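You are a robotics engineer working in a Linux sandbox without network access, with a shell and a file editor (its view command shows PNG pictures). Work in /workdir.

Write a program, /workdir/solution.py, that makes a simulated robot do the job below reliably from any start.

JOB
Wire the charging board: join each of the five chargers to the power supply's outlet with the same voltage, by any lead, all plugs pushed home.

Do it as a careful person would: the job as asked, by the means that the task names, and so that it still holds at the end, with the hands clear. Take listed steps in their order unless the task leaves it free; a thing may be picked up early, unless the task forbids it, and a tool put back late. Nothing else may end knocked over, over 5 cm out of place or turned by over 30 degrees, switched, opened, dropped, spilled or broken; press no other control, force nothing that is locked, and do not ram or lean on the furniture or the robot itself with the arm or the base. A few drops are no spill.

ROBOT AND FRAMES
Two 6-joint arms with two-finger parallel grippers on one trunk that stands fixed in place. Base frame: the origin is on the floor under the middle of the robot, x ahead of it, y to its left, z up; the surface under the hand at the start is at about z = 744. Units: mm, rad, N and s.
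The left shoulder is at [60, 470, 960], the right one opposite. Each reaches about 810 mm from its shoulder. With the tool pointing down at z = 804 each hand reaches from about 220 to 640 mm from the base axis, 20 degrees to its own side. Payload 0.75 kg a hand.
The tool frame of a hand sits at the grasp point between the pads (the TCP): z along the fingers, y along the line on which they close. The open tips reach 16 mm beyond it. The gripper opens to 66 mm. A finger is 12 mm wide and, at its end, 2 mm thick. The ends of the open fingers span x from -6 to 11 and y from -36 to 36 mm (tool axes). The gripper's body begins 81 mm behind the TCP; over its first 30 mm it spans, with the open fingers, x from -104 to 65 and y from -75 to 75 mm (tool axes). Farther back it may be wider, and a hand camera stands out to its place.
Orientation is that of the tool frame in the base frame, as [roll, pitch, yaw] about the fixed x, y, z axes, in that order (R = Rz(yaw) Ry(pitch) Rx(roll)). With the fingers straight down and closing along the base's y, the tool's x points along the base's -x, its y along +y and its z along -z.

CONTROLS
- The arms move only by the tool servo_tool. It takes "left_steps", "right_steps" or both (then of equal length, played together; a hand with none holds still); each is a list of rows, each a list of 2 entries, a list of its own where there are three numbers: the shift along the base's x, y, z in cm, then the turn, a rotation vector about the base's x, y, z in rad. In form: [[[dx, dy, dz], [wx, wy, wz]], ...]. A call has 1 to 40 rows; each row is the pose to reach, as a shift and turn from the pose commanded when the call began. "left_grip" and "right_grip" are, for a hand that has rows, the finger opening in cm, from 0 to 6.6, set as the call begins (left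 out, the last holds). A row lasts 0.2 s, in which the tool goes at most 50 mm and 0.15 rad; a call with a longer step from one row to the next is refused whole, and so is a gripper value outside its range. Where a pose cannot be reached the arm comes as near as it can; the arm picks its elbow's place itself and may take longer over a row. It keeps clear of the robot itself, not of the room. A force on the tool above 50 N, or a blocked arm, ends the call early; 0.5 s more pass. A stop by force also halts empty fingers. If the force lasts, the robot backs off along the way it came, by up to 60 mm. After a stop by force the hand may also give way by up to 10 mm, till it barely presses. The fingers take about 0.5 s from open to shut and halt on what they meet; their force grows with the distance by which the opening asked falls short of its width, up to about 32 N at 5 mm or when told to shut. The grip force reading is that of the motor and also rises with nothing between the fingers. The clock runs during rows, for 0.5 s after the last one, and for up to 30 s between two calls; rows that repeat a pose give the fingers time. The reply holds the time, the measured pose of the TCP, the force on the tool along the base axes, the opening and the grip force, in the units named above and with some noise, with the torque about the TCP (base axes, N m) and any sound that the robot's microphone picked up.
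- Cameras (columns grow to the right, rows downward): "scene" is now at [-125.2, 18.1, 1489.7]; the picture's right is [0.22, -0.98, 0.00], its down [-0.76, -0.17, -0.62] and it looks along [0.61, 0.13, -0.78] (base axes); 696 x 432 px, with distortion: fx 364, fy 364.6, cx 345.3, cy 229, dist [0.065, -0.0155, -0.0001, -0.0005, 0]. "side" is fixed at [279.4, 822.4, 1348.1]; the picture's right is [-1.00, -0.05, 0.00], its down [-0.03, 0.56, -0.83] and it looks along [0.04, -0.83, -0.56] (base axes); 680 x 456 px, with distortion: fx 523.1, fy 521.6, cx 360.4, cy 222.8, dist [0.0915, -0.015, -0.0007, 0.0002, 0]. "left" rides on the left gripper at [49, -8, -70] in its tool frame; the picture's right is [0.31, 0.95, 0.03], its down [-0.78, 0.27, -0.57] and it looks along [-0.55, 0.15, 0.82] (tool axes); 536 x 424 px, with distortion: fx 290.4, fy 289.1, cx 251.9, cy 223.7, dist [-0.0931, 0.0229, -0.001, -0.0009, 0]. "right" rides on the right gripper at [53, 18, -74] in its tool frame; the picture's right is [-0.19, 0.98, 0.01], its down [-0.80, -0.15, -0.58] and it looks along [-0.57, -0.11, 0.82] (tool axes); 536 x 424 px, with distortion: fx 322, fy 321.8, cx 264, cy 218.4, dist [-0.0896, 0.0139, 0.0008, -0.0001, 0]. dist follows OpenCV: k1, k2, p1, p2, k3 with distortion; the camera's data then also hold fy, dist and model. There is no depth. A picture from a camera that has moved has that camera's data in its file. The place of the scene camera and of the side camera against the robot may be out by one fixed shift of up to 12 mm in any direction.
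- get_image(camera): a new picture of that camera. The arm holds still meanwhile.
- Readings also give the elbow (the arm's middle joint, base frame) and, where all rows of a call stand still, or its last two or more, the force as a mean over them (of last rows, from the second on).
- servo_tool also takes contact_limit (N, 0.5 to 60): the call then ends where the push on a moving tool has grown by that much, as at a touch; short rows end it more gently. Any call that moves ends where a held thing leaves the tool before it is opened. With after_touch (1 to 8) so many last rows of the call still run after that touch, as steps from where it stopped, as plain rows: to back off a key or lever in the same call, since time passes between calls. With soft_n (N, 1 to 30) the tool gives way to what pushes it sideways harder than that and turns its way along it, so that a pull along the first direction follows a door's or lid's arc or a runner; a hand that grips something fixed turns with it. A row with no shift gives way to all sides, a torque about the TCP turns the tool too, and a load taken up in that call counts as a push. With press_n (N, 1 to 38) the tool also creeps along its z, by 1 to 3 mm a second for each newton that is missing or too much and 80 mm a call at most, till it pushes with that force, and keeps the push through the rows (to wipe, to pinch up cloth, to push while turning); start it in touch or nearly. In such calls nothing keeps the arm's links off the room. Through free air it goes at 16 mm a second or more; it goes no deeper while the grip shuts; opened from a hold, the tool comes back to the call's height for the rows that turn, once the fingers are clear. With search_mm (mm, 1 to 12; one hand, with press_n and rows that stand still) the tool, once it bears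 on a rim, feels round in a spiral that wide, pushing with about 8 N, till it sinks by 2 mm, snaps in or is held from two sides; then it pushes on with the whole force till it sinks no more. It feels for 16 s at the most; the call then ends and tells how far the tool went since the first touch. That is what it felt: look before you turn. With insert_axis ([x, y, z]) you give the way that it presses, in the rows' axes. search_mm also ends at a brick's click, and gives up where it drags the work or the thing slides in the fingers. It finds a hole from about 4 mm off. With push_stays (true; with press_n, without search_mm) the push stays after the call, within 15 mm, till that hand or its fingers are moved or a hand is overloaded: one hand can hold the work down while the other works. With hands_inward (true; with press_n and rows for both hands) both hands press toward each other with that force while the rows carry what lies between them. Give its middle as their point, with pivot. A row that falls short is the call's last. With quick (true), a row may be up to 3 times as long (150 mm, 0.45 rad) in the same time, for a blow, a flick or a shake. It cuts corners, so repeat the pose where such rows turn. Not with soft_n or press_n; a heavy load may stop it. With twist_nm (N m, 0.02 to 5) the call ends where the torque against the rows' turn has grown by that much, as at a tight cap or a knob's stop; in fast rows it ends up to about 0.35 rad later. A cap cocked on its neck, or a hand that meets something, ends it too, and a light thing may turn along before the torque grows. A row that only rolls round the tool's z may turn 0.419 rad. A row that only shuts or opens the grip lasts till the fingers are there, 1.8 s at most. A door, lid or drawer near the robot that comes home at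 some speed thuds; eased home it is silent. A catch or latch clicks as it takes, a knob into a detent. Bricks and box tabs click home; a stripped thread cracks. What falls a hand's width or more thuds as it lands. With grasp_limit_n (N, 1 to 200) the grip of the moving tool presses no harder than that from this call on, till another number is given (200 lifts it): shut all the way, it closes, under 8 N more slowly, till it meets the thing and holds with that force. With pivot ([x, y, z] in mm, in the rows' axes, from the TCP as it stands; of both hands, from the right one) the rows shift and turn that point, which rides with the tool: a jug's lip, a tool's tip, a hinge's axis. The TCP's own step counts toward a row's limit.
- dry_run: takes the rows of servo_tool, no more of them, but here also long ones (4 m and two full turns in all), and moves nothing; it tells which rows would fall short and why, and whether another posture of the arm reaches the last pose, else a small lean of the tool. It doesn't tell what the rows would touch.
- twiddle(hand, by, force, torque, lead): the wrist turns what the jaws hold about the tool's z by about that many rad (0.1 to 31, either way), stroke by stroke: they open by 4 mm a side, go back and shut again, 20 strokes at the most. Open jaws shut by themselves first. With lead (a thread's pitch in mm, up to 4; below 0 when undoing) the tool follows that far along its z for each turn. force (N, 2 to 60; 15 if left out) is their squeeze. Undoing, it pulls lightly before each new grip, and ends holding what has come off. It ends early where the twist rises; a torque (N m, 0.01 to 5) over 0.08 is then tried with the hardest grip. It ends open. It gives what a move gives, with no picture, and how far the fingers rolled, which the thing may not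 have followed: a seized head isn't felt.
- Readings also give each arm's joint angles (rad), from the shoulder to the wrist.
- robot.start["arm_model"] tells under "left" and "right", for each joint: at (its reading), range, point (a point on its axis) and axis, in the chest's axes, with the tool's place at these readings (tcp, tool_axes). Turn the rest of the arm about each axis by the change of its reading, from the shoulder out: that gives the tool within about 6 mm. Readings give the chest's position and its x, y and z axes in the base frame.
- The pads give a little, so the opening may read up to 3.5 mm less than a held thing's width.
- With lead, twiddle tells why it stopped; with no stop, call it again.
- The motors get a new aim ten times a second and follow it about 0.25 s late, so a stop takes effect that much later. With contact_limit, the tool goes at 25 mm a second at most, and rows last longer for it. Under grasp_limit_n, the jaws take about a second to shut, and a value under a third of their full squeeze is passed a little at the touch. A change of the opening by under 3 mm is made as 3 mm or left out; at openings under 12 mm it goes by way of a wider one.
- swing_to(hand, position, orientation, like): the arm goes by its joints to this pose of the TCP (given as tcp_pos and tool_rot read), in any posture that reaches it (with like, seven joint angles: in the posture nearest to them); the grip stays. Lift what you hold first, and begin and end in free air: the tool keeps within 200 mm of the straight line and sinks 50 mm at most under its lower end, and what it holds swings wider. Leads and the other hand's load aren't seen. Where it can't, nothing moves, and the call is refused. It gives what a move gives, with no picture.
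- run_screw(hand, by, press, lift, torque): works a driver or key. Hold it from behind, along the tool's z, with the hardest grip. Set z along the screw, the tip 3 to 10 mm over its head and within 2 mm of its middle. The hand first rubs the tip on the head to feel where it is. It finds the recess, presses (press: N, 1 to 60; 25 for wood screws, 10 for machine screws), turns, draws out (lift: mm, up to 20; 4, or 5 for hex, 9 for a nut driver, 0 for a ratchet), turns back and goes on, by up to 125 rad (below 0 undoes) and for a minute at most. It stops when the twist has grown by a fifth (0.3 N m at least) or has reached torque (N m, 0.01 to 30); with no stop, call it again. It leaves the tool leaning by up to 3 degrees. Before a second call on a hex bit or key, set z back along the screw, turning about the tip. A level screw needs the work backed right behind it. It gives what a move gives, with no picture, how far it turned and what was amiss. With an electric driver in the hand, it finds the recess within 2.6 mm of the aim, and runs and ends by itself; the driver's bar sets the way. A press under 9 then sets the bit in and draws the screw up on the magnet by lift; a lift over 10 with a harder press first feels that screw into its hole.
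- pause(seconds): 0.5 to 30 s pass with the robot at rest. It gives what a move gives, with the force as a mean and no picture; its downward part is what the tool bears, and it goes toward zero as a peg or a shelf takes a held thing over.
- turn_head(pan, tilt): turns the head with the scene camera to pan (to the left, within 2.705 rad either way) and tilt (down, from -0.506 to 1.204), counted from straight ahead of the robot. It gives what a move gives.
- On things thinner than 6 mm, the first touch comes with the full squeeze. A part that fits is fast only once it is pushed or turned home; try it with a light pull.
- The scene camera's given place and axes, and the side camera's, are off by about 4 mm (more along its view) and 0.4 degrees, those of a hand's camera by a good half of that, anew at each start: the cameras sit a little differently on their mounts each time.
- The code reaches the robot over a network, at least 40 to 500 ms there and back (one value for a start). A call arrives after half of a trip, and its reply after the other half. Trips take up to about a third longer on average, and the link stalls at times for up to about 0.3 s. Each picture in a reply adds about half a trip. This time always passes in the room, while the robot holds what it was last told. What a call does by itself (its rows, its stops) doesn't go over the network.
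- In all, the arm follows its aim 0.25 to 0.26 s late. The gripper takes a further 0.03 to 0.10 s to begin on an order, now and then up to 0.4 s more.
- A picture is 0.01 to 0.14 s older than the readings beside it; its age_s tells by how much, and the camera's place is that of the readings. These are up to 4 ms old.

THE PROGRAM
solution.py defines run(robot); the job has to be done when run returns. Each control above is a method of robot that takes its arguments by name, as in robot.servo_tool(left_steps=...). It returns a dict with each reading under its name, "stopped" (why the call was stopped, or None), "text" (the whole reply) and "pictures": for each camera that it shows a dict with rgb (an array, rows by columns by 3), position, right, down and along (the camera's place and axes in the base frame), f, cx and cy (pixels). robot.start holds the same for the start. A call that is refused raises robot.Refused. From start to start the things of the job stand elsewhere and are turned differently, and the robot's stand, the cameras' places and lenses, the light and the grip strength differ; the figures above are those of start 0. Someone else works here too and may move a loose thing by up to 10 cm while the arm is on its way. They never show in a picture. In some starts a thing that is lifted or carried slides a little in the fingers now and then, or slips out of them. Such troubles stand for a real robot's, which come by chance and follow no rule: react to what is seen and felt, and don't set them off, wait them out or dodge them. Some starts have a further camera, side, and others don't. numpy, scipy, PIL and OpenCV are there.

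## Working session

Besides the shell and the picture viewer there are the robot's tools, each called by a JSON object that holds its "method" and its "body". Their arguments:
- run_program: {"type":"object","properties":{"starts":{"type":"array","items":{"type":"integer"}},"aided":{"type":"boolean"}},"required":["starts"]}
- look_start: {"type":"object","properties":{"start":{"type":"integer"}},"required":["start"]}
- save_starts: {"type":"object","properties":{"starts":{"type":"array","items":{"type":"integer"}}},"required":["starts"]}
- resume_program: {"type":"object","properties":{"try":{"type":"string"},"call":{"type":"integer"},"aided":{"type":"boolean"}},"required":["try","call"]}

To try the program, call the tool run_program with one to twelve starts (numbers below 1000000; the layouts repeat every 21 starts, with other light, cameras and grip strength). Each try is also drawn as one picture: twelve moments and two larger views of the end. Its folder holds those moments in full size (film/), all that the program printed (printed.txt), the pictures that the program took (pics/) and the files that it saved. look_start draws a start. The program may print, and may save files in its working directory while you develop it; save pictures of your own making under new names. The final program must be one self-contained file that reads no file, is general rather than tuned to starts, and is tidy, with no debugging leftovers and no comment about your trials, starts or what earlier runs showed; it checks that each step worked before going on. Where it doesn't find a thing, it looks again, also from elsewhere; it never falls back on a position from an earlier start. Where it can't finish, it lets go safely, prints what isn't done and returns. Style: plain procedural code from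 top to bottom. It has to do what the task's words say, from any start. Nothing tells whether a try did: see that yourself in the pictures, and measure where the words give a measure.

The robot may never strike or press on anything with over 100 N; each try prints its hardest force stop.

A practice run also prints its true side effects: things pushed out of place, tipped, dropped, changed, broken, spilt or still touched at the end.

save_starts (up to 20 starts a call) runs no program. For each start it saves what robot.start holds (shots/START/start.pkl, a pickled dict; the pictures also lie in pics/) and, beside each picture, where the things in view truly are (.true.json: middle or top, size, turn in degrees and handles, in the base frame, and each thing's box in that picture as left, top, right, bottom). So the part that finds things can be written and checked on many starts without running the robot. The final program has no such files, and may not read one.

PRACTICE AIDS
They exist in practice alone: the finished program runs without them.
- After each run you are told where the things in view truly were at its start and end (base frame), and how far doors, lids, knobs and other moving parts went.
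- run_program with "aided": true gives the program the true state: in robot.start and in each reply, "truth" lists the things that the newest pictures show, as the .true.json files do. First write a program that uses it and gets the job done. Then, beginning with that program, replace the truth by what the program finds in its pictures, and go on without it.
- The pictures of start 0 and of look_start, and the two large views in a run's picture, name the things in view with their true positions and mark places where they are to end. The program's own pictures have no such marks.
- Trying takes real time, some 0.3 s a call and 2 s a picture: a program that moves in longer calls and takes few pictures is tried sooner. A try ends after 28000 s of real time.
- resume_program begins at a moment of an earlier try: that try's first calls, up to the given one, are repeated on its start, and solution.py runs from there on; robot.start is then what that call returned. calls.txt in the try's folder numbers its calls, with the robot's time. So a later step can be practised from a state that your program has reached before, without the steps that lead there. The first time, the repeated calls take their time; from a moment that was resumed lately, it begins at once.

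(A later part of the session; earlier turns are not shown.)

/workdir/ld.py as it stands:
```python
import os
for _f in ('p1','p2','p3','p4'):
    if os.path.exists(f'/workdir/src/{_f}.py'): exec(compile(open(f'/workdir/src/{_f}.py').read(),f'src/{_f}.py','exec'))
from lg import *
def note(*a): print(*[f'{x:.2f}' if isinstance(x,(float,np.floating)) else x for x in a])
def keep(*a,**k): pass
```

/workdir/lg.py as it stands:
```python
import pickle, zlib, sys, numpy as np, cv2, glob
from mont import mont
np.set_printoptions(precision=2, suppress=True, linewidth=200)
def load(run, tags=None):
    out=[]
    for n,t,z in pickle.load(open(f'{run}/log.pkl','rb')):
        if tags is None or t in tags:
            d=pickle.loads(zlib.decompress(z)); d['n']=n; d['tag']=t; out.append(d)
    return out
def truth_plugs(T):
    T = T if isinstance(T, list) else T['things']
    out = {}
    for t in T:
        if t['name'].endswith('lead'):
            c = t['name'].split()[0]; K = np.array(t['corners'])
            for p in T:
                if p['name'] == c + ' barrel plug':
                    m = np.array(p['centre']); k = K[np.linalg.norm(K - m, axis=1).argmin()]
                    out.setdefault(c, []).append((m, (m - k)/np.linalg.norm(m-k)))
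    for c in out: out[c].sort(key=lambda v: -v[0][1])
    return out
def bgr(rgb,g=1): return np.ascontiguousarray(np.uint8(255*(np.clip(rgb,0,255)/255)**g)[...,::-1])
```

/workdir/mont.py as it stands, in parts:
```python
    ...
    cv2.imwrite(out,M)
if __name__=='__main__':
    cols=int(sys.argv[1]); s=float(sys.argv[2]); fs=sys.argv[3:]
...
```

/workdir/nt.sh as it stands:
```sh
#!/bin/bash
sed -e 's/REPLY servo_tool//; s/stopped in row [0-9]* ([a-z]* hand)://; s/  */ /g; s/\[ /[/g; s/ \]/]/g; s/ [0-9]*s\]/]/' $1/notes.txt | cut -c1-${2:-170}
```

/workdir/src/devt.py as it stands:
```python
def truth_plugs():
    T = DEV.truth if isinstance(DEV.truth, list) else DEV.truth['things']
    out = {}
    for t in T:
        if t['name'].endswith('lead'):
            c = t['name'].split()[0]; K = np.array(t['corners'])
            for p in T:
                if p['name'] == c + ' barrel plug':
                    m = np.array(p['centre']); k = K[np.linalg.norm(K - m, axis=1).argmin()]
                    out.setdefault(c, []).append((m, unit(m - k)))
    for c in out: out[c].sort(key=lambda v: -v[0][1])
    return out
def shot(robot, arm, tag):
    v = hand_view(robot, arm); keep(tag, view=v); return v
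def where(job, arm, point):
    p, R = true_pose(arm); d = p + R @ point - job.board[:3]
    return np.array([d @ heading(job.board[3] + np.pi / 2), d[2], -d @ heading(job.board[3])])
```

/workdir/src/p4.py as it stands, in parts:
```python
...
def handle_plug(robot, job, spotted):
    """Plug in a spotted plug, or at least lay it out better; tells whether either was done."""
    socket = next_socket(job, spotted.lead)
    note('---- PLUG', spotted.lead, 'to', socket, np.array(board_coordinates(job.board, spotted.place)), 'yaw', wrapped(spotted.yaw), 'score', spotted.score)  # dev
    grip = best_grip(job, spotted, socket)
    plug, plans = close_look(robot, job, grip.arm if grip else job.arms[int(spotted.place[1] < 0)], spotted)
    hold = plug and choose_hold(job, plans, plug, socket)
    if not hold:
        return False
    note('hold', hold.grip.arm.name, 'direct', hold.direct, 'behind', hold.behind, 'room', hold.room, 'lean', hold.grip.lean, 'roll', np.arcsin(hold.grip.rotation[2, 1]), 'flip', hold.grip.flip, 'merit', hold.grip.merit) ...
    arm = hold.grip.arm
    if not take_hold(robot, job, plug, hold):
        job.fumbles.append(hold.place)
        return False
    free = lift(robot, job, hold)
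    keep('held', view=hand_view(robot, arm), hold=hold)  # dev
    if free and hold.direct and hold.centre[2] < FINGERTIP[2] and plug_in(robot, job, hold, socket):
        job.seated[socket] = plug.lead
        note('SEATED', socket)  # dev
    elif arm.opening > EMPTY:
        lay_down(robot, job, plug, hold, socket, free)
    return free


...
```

```bash
cd /workdir; ls runs/016_start5; cat > ev.py <<'E'
from ld import *
import re
def judge(P):
    P=sorted(P,key=lambda p:-p[1][1]); X=np.array([p[1] for p in P])
    if len(P)!=10: return f'{len(P)} plugs'
    sl=np.median([(a[0]-b[0])/(a[1]-b[1]+1e-6) for a,b in itertools.combinations(X,2) if abs(a[1]-b[1])>150]); r=X[:,0]-sl*X[:,1]; r-=np.median(r)
    ok=all(P[a][0]==P[b][0] for a,b in ((0,4),(1,6),(7,2),(8,3),(9,5)))
    return f"pairs {ok} out {-r.min():.1f} z-range {np.ptp(X[:,2]):.0f} " + ('OK' if ok and r.min()>-1.3 and np.ptp(X[:,2])<4 else 'BAD')
if __name__=='__main__':
  for run in sys.argv[1:]:
    T=load(run,['scene'])[-1]['truth']; print('==',run,end=' ')
    if T:
        T=T if isinstance(T,list) else T['things']; print(judge([(t['name'].split()[0],t['centre']) for t in T if 'barrel' in t['name']]),end=' ')
    txt=re.sub(r' +',' ',open(run+'/notes.txt').read()).replace('[ ','[').replace(' ]',']'); txt=re.sub(r' \d+s\]',']',txt)
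    blocks=re.split(r'\n(?=\[\d+\] (?:---- PLUG|seat|sweep))',txt)
    print('steps',txt.count('---- PLUG'),'gaps',[float(g) for g in re.findall(r'seat .* \[\S+ (\S+)\] \S+\n',txt)],'forces',''.join(f' {int(x)}' for x in re.findall(r'push (\d+) [^\n]*\n[^\n]*SEATED',txt)))
    for b in blocks[1:]:
        L=b.split('\n')
        if 'SEATED' in b and 'FAILED' not in b and 'stopped' not in b: continue
        if ' seat ' in L[0] and 'closed' not in b and 'stopped' not in b: continue
        out=[]
        for k,l in enumerate(L):
            if ' push ' in l and k+1<len(L) and (' push ' in L[k+1] or 'snap' in L[k+1]): continue
            if ' down ' in l or re.search(r'fit 0.[6-9].*pitch -?0.0',l) or 'cpu' in l: continue
            l=l.replace('REPLY servo_tool ','').replace('stopped in row','stop').replace('---- ','')
            out.append((l if k==0 else re.sub(r'^\[\d+\] ','',l))[:90])
        print(' ',' | '.join(out))
E
python3 ev.py runs/016_start{2,8,10,12,14}; python3 ev.py runs/016_start5 | head -16
```

```text
calls.txt
film
film.png
log.pkl
notes.txt
pics
printed.txt
solution.py
== runs/016_start2 pairs True out 0.8 z-range 1 OK steps 11 gaps [2.5, 2.0, 1.0, 0.5, 1.0, 1.0, 1.0, 0.5, 1.5, 1.0] forces  16 16 16 16 16 16 16 12 28 16
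  [154] PLUG blue to 3 [100.09 -31.22 20.91] yaw 1.05 score 0.75 | hold left direct False behind 38 room [12. 12.] lean 0.40 roll -0.30 flip 0 merit -0.49 | closed 2.70 [-31.77 0. 26.3] hover 2.80 lateral 1.83 | lay at [85. -31.22 55.] 0
  [439] seat 0 yellow 0 0 [0. 2.5] 0.91 | closed 10.90 [1.25 -0. 11.31] hover 29.68 lateral -0.32 | push 34 [-0.64 -0.75 -9.12] 10.90 [-42.4 9.2 7.4]
  [456] seat 1 red 1 [-0.06 -0.66 1.22] [0. 2.] 0.93 | closed 10.90 [1.81 0. 9.92] hover 28.60 lateral 0.15 | push 34 [-0.28 -0.3 -9.7] 10.70 [-33.4 5.9 2.]
== runs/016_start8 pairs True out 0.2 z-range 1 OK steps 14 gaps [2.0, 0.5, 0.5, 0.5, -1.0, 2.0, 0.0, 1.0, 2.5, -0.5] forces  28 20 20 24 28 20 24 20 28 28
  [237] PLUG white to 5 [52.64 -30.16 198.63] yaw 1.75 score 0.85 | hold right direct False behind 1 room [1.5 1.5] lean 0.40 roll 0.00 flip 0 merit 0.00 | closed 10.60 [5.21 0. 16.16] hover 4.50 lateral 2.34 | lay at [-50. -30.16 100.] 0
  [341] PLUG red to 6 [-184.15 -30.16 203.43] yaw -2.09 score 1.17 | hold right direct True behind -1.50 room [12. 6.] lean 0.40 roll -0.15 flip 0 merit -0.38 | closed 13.20 [5.23 -0. 13.35] hover 1.76 lateral -0.87
  [363] PLUG red to 6 [35.37 -30.16 130.06] yaw 1.75 score 0.53 | fit 0.23 moved [14.23 -47.46 0.34] dyaw -0.43 pitch 0.01
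  [373] PLUG red to 6 [-64.91 -30.16 132.57] yaw -1.57 score 0.44 | fit 0.19 moved [2.98 4.34 0.52] dyaw 0.09 pitch 0.01
  [458] PLUG black to 2 [133.56 -30.16 222.29] yaw 1.40 score 0.95 | hold left direct True behind 1 room [12. 12.] lean 0.40 roll 0.00 flip 0 merit -0.07 | closed 10.30 [3.39 0. 13.22] hover 1.11 lateral 0.75 | front [0.16 -0.17 3.76] 10.30 [-3.6 4.8 1.7] | ['heard: snap', 'stop 4 (left hand): the arm was blocked; the commanded pose is now the me | push 28 [0.41 -0.63 -10.67] 10.30 [3.5 -4.5 3.3] | SEATED 2
  [494] seat 0 yellow 1 [0.06 -0.54 0.09] [-0.5 2.] 0.91 | closed 10.60 [3.23 0. 10.8] hover 28.71 lateral 0.14 | push 34 [0.63 -0.31 -10.03] 10.30 [-37.8 3.2 6.7]
  [521] seat 5 white 3 [-0.11 1. 0.09] [-0.5 2.] 0.80 | closed 10.60 [0.93 -0. 10.07] hover 27.28 lateral -0.08 | push 34 [-0.28 -0.24 -9.57] 10.30 [-39.8 -13.4 5.1]
  [541] seat 8 blue 0 0 [-0.5 2.5] 0.89 | closed 10.30 [1.45 0. 10.88] hover 28.11 lateral 0.11 | push 34 [-0.4 -0.38 -8.82] 10.30 [-36.5 -6.7 6.8]
== runs/016_start10 pairs True out 0.3 z-range 1 OK steps 10 gaps [1.0, 2.0, 0.5, 0.5, 1.0, 1.0, 0.5, 0.5, 0.5, 1.0] forces  12 12 16 12 12 12 12 16 16 20
  [411] seat 1 black 1 [0.02 -0.28 -0.82] [0. 2.] 0.81 | closed 11.00 [3.39 0. 12.37] hover 31.96 lateral 0.49 | push 28 [-0.33 0.14 -10.01] 10.70 [-33.9 8.8 4.7] | ['stop 4 (left hand): the arm was blocked; the commanded pose is now the measured one'] | push 34 [-0.03 0.37 -9.57] 10.70 [-4.3 6.6 -1.3]
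== runs/016_start12 pairs True out 0.5 z-range 1 OK steps 10 gaps [1.5, 1.0, 0.5, 1.5, 1.0, 1.0, 1.5, 2.0, 2.5, 3.5] forces  20 20 20 20 28 24 16 24 24 16
  [443] seat 7 red 0 0 [-0.5 2.] 0.95 | closed 10.90 [2.84 -0. 9.89] hover 29.52 lateral -0.31 | push 34 [-0.16 -0.75 -9.72] 10.90 [-36. -4.7 5.1]
  [459] seat 8 yellow 0 0 [-0.5 2.5] 0.99 | closed 10.90 [1.32 -0. 11.03] hover 30.07 lateral -0.06 | push 34 [0.03 -0.56 -8.91] 10.90 [-40.7 -3.4 8.2]
  [475] seat 9 white 0 0 [-0.5 3.5] 0.79 | closed 10.90 [1.28 -0. 10.75] hover 29.93 lateral -0.38 | push 34 [0.62 -0.68 -8.22] 10.90 [-38.3 1. 8.5] | 
== runs/016_start14 pairs True out 0.8 z-range 2 OK steps 10 gaps [1.0, 1.0, 1.0, 0.5, -1.0, 0.5, 1.0, 2.0, 2.0, 1.5] forces  20 16 16 16 20 16 20 20 28 16
  [425] seat 7 black 0 0 [-0.5 2.] 0.85 | closed 10.50 [-0.83 0. 9.3] hover 26.08 lateral 0.13 | push 34 [0.47 1.89 -17.66] 10.50 [-29.5 0.4 0.1]
  [441] seat 8 blue 1 [0.05 0.61 0.88] [0.5 2.] 0.91 | closed 10.50 [0.47 -0. 10.] hover 27.29 lateral -0.20 | push 34 [1.13 1.62 -16.54] 10.50 [-29.2 -0.4 -0.5]
== runs/016_start5 pairs True out 1.2 z-range 0 OK steps 30 gaps [3.0, 1.5, 2.0, 0.5, 0.5, 1.5, 1.5, 3.5, 3.5, 3.5] forces  24 24 16 24 20 24 28 20 20 20
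  [86] PLUG yellow to 4 [-138.01 -30.46 95.35] yaw -1.40 score 0.87 | hold left direct False behind 54 room [6. 12.] lean 0.40 roll 0.00 flip 0 merit 0.00 | closed 1.50 [-46.23 -0. 30.17] hover 1.14 lateral -1.19 | lay at [-35. -30.46 85.] 0
  [148] PLUG white to 8 [-346.27 -30.46 21.61] yaw -1.05 score 0.95 | hold right direct False behind 30 room [12. 12.] lean 0.40 roll 0.15 flip 0 merit -0.24 | closed 2.60 [-23.79 0. 24.] hover 0.99 lateral -0.53 | lay at [-290. -30.46 70.] 0
  [176] PLUG white to 8 [-320.3 -30.46 86.98] yaw -1.92 score 1.23 | hold right direct True behind 1 room [12. 2.5] lean 0.40 roll 0.00 flip 0 merit -0.25 | closed 14.60 [4.28 0. 10.44] hover -0.26 lateral -0.03
  [199] PLUG blue to 8 [-158.43 -30.46 160.24] yaw -2.27 score 1.11 | hold right direct False behind 1 room [12. 12.] lean 0.28 roll 0.00 flip 3.14 merit -0.43 | closed 10.40 [4.76 0. 12.98] hover 0.96 lateral 3.43 | lay at [-200. -30.46 145.] 0.50
  [375] PLUG white to 1 [83.43 -30.46 161.46] yaw 2.09 score 0.95 | hold left direct True behind 1 room [4. 12.] lean 0.40 roll 0.30 flip 0 merit -0.49 | closed 10.50 [3.68 -0. 18.66] hover 6.12 lateral 0.37 | lay at [115. -30.46 115.] 0
  [443] PLUG white to 6 [9.88 -30.46 136.04] yaw -1.22 score 0.45 | fit 0.09 moved [3.78 -11.52 -0.66] dyaw -0.02 pitch -0.00
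  [453] PLUG white to 6 [94. -30.46 132.] yaw -2.27 score 0.53 | fit 0.17 moved [-6.53 2.16 -0.79] dyaw 0.18 pitch -0.01
  [463] PLUG white to 6 [43.08 -30.46 144.14] yaw 1.92 score 0.46 | fit 0.25 moved [-3.99 13.6 -0.09] dyaw -0.00 pitch 0.00
  [547] PLUG white to 6 [-189.17 -30.46 105.51] yaw -1.22 score 0.42 | fit 0.51 moved [-5.89 0.72 1.21] dyaw -0.16 pitch -0.01 | hold left direct False behind 78 room [9. 12.] lean 0.40 roll 0.00 flip 0 merit 0.00 | closed 2.00 [-67.94 -0. 41.73] hover 1.27 lateral -2.34 | lay at [-125. -30.46 190.] 0
  [576] PLUG white to 6 [-184.08 -30.46 80.73] yaw -0.87 score 0.98 | hold left direct True behind -1.50 room [12. 9.5] lean 0.55 roll 0.00 flip 0 merit -0.67 | closed 10.40 [7.34 -0. 7.86] hover 1.78 lateral -0.68 | front [0.12 -0.34 2.47] 10.40 [-7.6 7.4 1.6] | push 24 [1.75 1.21 -5.23] 10.40 [-31.2 11.7 5.9] | ['stop 4 (left hand): the arm was blocked; the commanded pose is now the measured one'] | push 28 [0.79 2.03 -4.77] 10.40 [2.5 -4.5 4.] | FAILED | front [-0.18 1.99 2.32] 10.40 [-7.3 7.1 1.4] | push 24 [1.74 1.34 -4.65] 10.40 [-28.9 8.5 3.8] | ['stop 4 (left hand): the arm was blocked; the commanded pose is now the measured one'] | push 28 [1.07 1.88 -4.93] 10.40 [3.2 -4.4 3.6] | FAILED | front [0.85 -2.14 2.32] 10.40 [-6.8 7.8 2.8] | push 16 [-0.22 -2.09 0.21] 10.40 [-22.5 7.9 2.4] | FAILED | lay at [-110. -30.46 85.] 0
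  [685] seat 0 yellow 0 0 [0. 3.] 0.92 | closed 10.40 [2.06 0. 10.46] hover 28.33 lateral 0.29 | push 34 [0.53 -0.71 -8.12] 10.40 [-37.4 -1.1 8.2]
  [704] seat 2 red 1 [0.08 -0.67 -0.15] [0. 2.] 0.95 | closed 10.40 [-0.69 -0. 9.62] hover 26.47 lateral -0.20 | push 34 [0.99 -0.57 -9.96] 10.40 [-42. 6.4 6.8]
  [732] seat 7 red 0 0 [-1.5 3.5] 0.89 | closed 14.60 [2.51 0. 13.1] hover 30.96 lateral 0.63
  [748] seat 8 blue 0 0 [-1. 3.5] 0.88 | closed 10.50 [2.75 0. 10.77] hover 28.86 lateral 0.24 | push 34 [-1.73 -0.44 -7.73] 10.40 [-36.1 -8.6 6.]
  [764] seat 9 black 0 0 [-1. 3.5] 0.83 | closed 10.50 [0.48 0. 11.99] hover 29.08 lateral 0.20 | push 34 [-1.35 -0.37 -7.67] 10.40 [-40.7 -11. 8.1]
```

```bash
cd /workdir && ls && cat mkd.sh mk.sh && cat src/p1.py
```

```text
A.pkl
D0.pkl
P.pkl
S40.pkl
__pycache__
b1.py
c1.py
c2.py
d1.py
d2.py
d3.py
e1.py
e2.py
e3.py
e4.py
e5.py
e6.py
e7.py
e8.py
e9.py
ev.py
f1.py
f2.py
g1.py
g2.py
g3.py
g4.py
g5.py
g6.py
g7.py
g8.py
geo.py
h1.py
h2.py
h3.py
h4.py
h5.py
h6.py
h7.py
h8.py
h9.py
i1.py
i2.py
k1.py
ld.py
lg.py
lib0.py
lib1.py
libx.py
mk.sh
mkd.sh
mont.py
ns.sh
nt.sh
pics
runs
shots
solution.py
src
start0
v
./mk.sh src/p1.py src/p2.py src/p3.py src/p4.py src/devt.py src/dev.py
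#!/bin/bash
cd /workdir; for f in "$@"; do cat $f; echo; done > solution.py; python3 -m py_compile solution.py
"""Wire the charging board: join each charger to the supply's outlet of the same voltage.

Lengths are in mm and angles in rad. A pose is a place and a rotation matrix. The board's own
coordinates are: along the row of sockets (to the left), up from it, and out of the faces.
"""
import itertools
from types import SimpleNamespace

import cv2
import numpy as np
from scipy import ndimage, optimize
from scipy.spatial.transform import Rotation

UP = np.array([0.0, 0.0, 1.0])

# The arm: its links, the joints' stiffness (N mm a rad), the play that friction leaves between a
# joint and its aim, and how far joint zeros, joint gains, the shoulder's place and the tool's
# place may be from the readings.
LINKS = np.array([[0, 0, 0], [59.55, 0, 300], [0, 0, 300], [0, 0, 0], [0, 0, 0], [0, 0, 199.8]])
STIFFNESS = np.array([100e3, 320e3, 260e3, 55e3, 105e3, 50e3])
PLAY = np.array([0.0042, 0.0125, 0.007, 0.0017, 0.002, 0.005])
USUAL_JOINTS = np.array([0.8, 0.5, 1.6, -0.5, 0.7, 1.3])
ARM_SPREAD = np.array([0.02, 0.01, 0.01, 0.05, 0.025, 0.05] + [0.007] * 3 + [0.002] * 3
                      + [1.5] * 3 + [1.0] * 3)

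# The outline of a finger's end as the hand camera sees it (tool frame, y from the inner face).
FINGER = np.array([[-17.3, 4.33, -28.7], [-1.37, 0, 16.3], [8.35, 0, 16.3], [8.35, 2.45, 16.3],
                   [13.27, 12.6, -7.7]])
FINGERTIP = np.array([3.5, 0, 16.3])


# ---------------------------------------------------------------- geometry and pictures

def unit(v):
    return v / np.linalg.norm(v, axis=-1, keepdims=True)


def turn(vector):
    return cv2.Rodrigues(np.asarray(vector, float))[0]


def heading(yaw):
    return np.array([np.cos(yaw), np.sin(yaw), 0.0])


def wrapped(angle):
    return (angle + np.pi) % (2 * np.pi) - np.pi


def hand_rotation(yaw, lean, roll=0.0):
    """Fingers down, leaning forward along yaw, then rolled about that level direction."""
    return Rotation.from_euler("ZXY", [yaw, roll, -lean]).as_matrix() @ np.diag([-1.0, 1, -1])


def camera_from(picture):
    axes = np.array([picture["right"], picture["down"], picture["along"]], float).T
    return SimpleNamespace(
        place=np.array(picture["position"], float), axes=Rotation.from_matrix(axes).as_matrix(),
        focus=np.array([picture["f"], picture.get("fy", picture["f"])], float),
        middle=np.array([picture["cx"], picture["cy"]], float),
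        dist=np.array(picture.get("dist", np.zeros(5)), float),
        rgb=np.asarray(picture["rgb"], np.uint8))


def changed(thing, **fields):
    return SimpleNamespace(**{**vars(thing), **fields})


def project(camera, points):
    """Pixels of points; those behind the camera or far outside its view land off the picture."""
    seen = (points - camera.place) @ camera.axes
    depth = np.maximum(seen[..., 2], 1e-3)
    x, y = seen[..., 0] / depth, seen[..., 1] / depth
    x, y = np.clip(x, -5, 5), np.clip(y, -5, 5)
    k1, k2, p1, p2, k3 = camera.dist
    r2 = np.minimum(x * x + y * y, 3)
    gain = 1 + r2 * (k1 + r2 * (k2 + r2 * k3))
    bent = np.stack([x * gain + 2 * p1 * x * y + p2 * (r2 + 2 * x * x),
                     y * gain + 2 * p2 * x * y + p1 * (r2 + 2 * y * y)], -1)
    return bent * camera.focus + camera.middle


def sample(image, pixels, outside=0.0):
    """The image at a two-dimensional array of pixel places."""
    return cv2.remap(np.asarray(image, np.float32), pixels.astype(np.float32), None,
                     cv2.INTER_LINEAR, borderValue=(outside,) * 3)


def colours_at(camera, points):
    return sample(camera.rgb, project(camera, points))


def grid(*ranges):
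    return np.meshgrid(*[np.arange(*r) for r in ranges], indexing="ij")


def peak(values):
    """Index of the largest value to a fraction; nan where it lies at an end."""
    k = int(np.argmax(values))
    if not 0 < k < len(values) - 1:
        return np.nan
    before, top, after = values[k - 1:k + 2]
    return k + 0.5 * (before - after) / (before - 2 * top + after - 1e-9)


def climb(score, start, steps):
    """The nearest maximum of score, and its value there."""
    count = len(start)
    best = optimize.minimize(
        lambda v: -score(start + v * steps), np.zeros(count), method="Nelder-Mead",
        options=dict(initial_simplex=np.vstack([np.zeros(count), np.eye(count)]),
                     xatol=0.03, fatol=1e-3, maxfev=400))
    return start + best.x * steps, -best.fun


# ---------------------------------------------------------------- the arms

def forward(arm, joints):
    """Tool pose at these joint angles, and the Jacobian of its place."""
    place, rotation = arm.shoulder, np.eye(3)
    axes, pivots = [], []
    for k, angle in enumerate(joints):
        axis = -arm.side * UP if k in (0, 3, 5) else np.array([0.0, 1, 0])
        axes.append(rotation @ axis)
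        pivots.append(place)
        rotation = rotation @ turn(axis * angle)
        place = place + rotation @ LINKS[k]
    return place, rotation, np.cross(axes, place - np.array(pivots)).T


def inverse(arm, place, rotation):
    """Joint angles for a tool pose; out of reach the arm comes out stretched."""
    wrist = place - rotation @ LINKS[5] - arm.shoulder
    upper, fore = np.linalg.norm(LINKS[1]), LINKS[2, 2]
    span = np.clip(np.linalg.norm(wrist), 50, upper + fore - 0.01)
    crook = np.arctan2(LINKS[1, 0], LINKS[1, 2])
    waist = np.arctan2(wrist[1], wrist[0])
    shoulder = (np.arctan2(np.hypot(*wrist[:2]), wrist[2]) - crook
                - np.arccos((upper ** 2 + span ** 2 - fore ** 2) / (2 * upper * span)))
    elbow = np.arccos((span ** 2 - upper ** 2 - fore ** 2) / (2 * upper * fore)) + crook
    rest = (turn(UP * waist) @ turn([0, shoulder + elbow, 0])).T @ rotation
    return np.array([-arm.side * waist, shoulder, elbow,
                     -arm.side * np.arctan2(rest[1, 2], rest[0, 2]),
                     np.arccos(np.clip(rest[2, 2], -1, 1)),
                     -arm.side * np.arctan2(rest[2, 1], -rest[2, 0])])


def true_pose(arm, joints=None, error=None):
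    """Where the tool really is at these readings (the present ones if left out)."""
    joints = arm.joints if joints is None else joints
    error = arm.error if error is None else error
    place, rotation, _ = forward(arm, joints + error[:6] + error[6:12] * (joints - USUAL_JOINTS))
    return place + error[12:15] + rotation @ error[15:], rotation


def joints_for(arm, place, rotation):
    """The readings at which the tool really has this pose."""
    error = arm.error
    joints = inverse(arm, place - error[12:15] - rotation @ error[15:], rotation) - error[:6]
    return joints - error[6:12] * (joints - USUAL_JOINTS)


def ease(arm, place, rotation):
    """How far a pose is from a stretched elbow, a straight wrist and the joints' ends."""
    q = joints_for(arm, place, rotation)
    return min(q[2] - 0.5, 2.8 - q[2], 1.19 - q[1], 2.6 - abs(q[3]), q[4] - 0.2, 2.05 - q[4],
               2.95 - abs(q[5]))


def take_readings(arm, reply):
    joints = np.delete(np.array(reply[arm.name + "_joint angles"], float), 2)
    place, _, jacobian = forward(arm, joints)
    arm.joints = joints + np.linalg.pinv(jacobian) @ (reply[arm.name + "_tcp_pos"] - place)
    arm.opening = reply[arm.name + "_opening"]
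    arm.force = np.array(reply.get(arm.name + "_mean force", reply[arm.name + "_ft_force"]))
    arm.stopped = reply["stopped"]


def new_arm(robot, name, side):
    shoulder = np.array(robot.start["arm_model"][name]["point"][1], float)
    arm = SimpleNamespace(name=name, side=side, shoulder=shoulder + robot.start["chest position"],
                          error=np.zeros(len(ARM_SPREAD)), lead=np.zeros(6), parked=False)
    take_readings(arm, robot.start)
    pictures = robot.start["pictures"]
    if name not in pictures:
        pictures = robot.get_image(camera=name)["pictures"]
    camera = camera_from(pictures[name])
    place, rotation, _ = forward(arm, arm.joints)
    arm.told_mount = rotation.T @ (camera.place - place), rotation.T @ camera.axes
    arm.mount = arm.told_mount
    return arm


def send(robot, arm, aims, grip=None, **options):
    """Lead the motors' aim, which stands at joints + lead, through these joint angles."""
    last = arm.joints + arm.lead
    for first in range(0, len(aims), 40):
        origin, facing, _ = forward(arm, last)
        rows = []
        for last in aims[first:first + 40]:
            place, rotation, _ = forward(arm, last)
            rows.append([((place - origin) / 10).tolist(),
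                         Rotation.from_matrix(rotation @ facing.T).as_rotvec().tolist()])
        options[arm.name + "_steps"] = rows
        if grip is not None:
            options[arm.name + "_grip"] = grip / 10
        reply = robot.servo_tool(**options)
        take_readings(arm, reply)
        if arm.stopped:
            break
    arm.lead = np.zeros(6) if arm.stopped else last - arm.joints
    return reply


def straight_path(arm, goal, step):
    """Joint angles that take the tool along a line while the wrist's joints turn evenly."""
    begin, end = forward(arm, arm.joints)[0], forward(arm, goal)[0]
    count = int(max(np.linalg.norm(end - begin) / step, abs(goal - arm.joints).max() / 0.16)) + 1
    while True:
        path = [arm.joints]
        for share in np.arange(1, count + 1) / count:
            joints = arm.joints + share * (goal - arm.joints)
            for _ in range(4):
                place, _, jacobian = forward(arm, joints)
                big = jacobian[:, :3]
                joints[:3] += np.linalg.solve(big.T @ big + 300 * np.eye(3),
                                              big.T @ (begin + share * (end - begin) - place))
                joints[2] = max(joints[2], min(0.45, goal[2]))
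            path.append(joints)
        turns = Rotation.from_matrix([forward(arm, joints)[1] for joints in path])
        if (turns[1:] * turns[:-1].inv()).magnitude().max() < 0.105 or count > 150:
        count += 1 + count // 5


def lead_after(lead, change):
    """How far the aim has to be ahead of the joints for them to make this change."""
    return np.clip(lead + PLAY * change / 0.0008, -PLAY, PLAY)


def move(robot, arm, place, rotation, grip=None, step=30.0, **options):
    """One move through free air, each joint aimed ahead by what its friction holds back."""
    path = straight_path(arm, joints_for(arm, place, rotation), step)
    lead, aims = arm.lead, []
    for before, joints in zip(path, path[1:]):
        lead = lead_after(lead, joints - before)
        aims.append(joints + lead)
    reply = send(robot, arm, aims, grip, **options)
    arm.lead = np.zeros(6) if arm.stopped else lead
    arm.parked = False
    return reply


def carry(robot, arm, place, rotation):
    """Move with a lead in the hand; tells whether it got there without a cable coming taut."""
    for _ in range(2):
        move(robot, arm, place, rotation, step=10, contact_limit=18)
        if not arm.stopped:
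            return True
    return False


def settle(robot, arm, target, rotation, point, tolerance, tries=5, **options):
    """Bring a point of the tool frame to the target, correcting by the readings."""
    for _ in range(tries):
        move(robot, arm, target - rotation @ point, rotation, **options)
        place, facing = true_pose(arm)
        if np.linalg.norm(place + facing @ point - target) < tolerance:
            return True
    return False


def press(robot, arm, place, rotation, force):
    """Aim at a pose and so far past it that the soft joints, held there, push with this force."""
    joints = joints_for(arm, place, rotation)
    aim = (joints + lead_after(0, joints - joints_for(arm, place - 5 * unit(force), rotation))
           + force @ forward(arm, joints)[2] / STIFFNESS)
    return send(robot, arm, np.linspace(arm.joints + arm.lead, aim, 5)[1:])


def set_grip(robot, arm, opening):
    lead = arm.lead
    send(robot, arm, [arm.joints + lead] * 3, opening)
    arm.lead = lead


def rise(robot, arm, height, **options):
    place, rotation = true_pose(arm)
    if place[2] < height - 10:
        move(robot, arm, np.r_[place[:2], height], rotation, **options)


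def park(robot, arm):
    """Take the hand up and aside, out of the scene camera's view and the other arm's way."""
    if not arm.parked:
        rise(robot, arm, 900)
        move(robot, arm, np.array([330, 520.0 * arm.side, 1020]), hand_rotation(0, 0.15), step=36)
        arm.parked = True


def seen_from(view, place, rotation, mount):
    return changed(view, place=place + rotation @ mount[0], axes=rotation @ mount[1])


def hand_view(robot, arm):
    """A picture from the hand, with the camera where it really is."""
    view = camera_from(robot.get_image(camera=arm.name)["pictures"][arm.name])
    rotation = view.axes @ arm.told_mount[1].T
    view.joints = inverse(arm, view.place - rotation @ arm.told_mount[0], rotation)
    view.arm, view.opening = arm, arm.opening
    return placed(view)


def placed(view, error=None):
    return seen_from(view, *true_pose(view.arm, view.joints, error), view.arm.mount)


def in_tool_frame(view):
    return seen_from(view, np.zeros(3), np.eye(3), view.arm.mount)


def finger_mask(view):
    """1 in those pixels of a hand picture that the fingers do not hide."""
    mask = np.ones(view.rgb.shape[:2], np.float32)
    corners = np.vstack([FINGER, [[-27, 6, -55], [-27, 30, -55], [20, 4, -35], [20, 30, -35],
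                                  [14, 18, -11], [0, 20, -11]]])
    for side in (-1, 1):
        points = (corners + [0, view.opening / 2, 0]) * [1, side, 1]
        hull = cv2.convexHull(np.round(project(in_tool_frame(view), points)).astype(np.int32))
        cv2.fillConvexPoly(mask, hull, 0)
    return cv2.erode(mask, np.ones((3, 3)))


def find_mount(arm, views):
    """Find the camera's place on the hand from the outline of the open fingers."""
    light = np.max([view.rgb.max(2) for view in views], 0).astype(np.float32)
    light = np.sqrt(cv2.GaussianBlur(light, (0, 0), 0.7))
    camera = in_tool_frame(views[0])
    points, normals = [], []
    for side, (a, b) in itertools.product((-1, 1), ((0, 1), (1, 2), (3, 4))):
        corners = (FINGER + [0, views[0].opening / 2, 0]) * [1, side, 1]
        along = np.linspace(corners[a], corners[b], 22)[2:-2]
        tangent = unit(np.gradient(project(camera, along), axis=0))
        points.append(along)
        normals.append(tangent[:, ::-1] * [side, -side])
    points, normals = np.vstack(points), np.vstack(normals)

    def contrast(pixels, width):
        step = sample(light, pixels + width * normals) - sample(light, pixels - width * normals)
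        return np.tanh(step / 5).mean(1)

    def shifted(v):
        return changed(camera, place=camera.place + v[:3], axes=turn(v[3:]) @ camera.axes)

    shifts = np.stack(grid(*[(-9, 9.1, 0.75)] * 3), -1).reshape(-1, 1, 3)
    rough = shifts[contrast(project(camera, points - shifts), 2.5).argmax(), 0]
    fine, _ = climb(lambda v: 100 * contrast(project(shifted(v), points[None]), 1.0)[0]
                    - 0.1 * np.sum((v[3:] / 0.004) ** 2),
                    np.r_[rough, 0, 0, 0], np.array([0.4] * 3 + [0.002] * 3))
    arm.mount = shifted(fine).place, shifted(fine).axes
```

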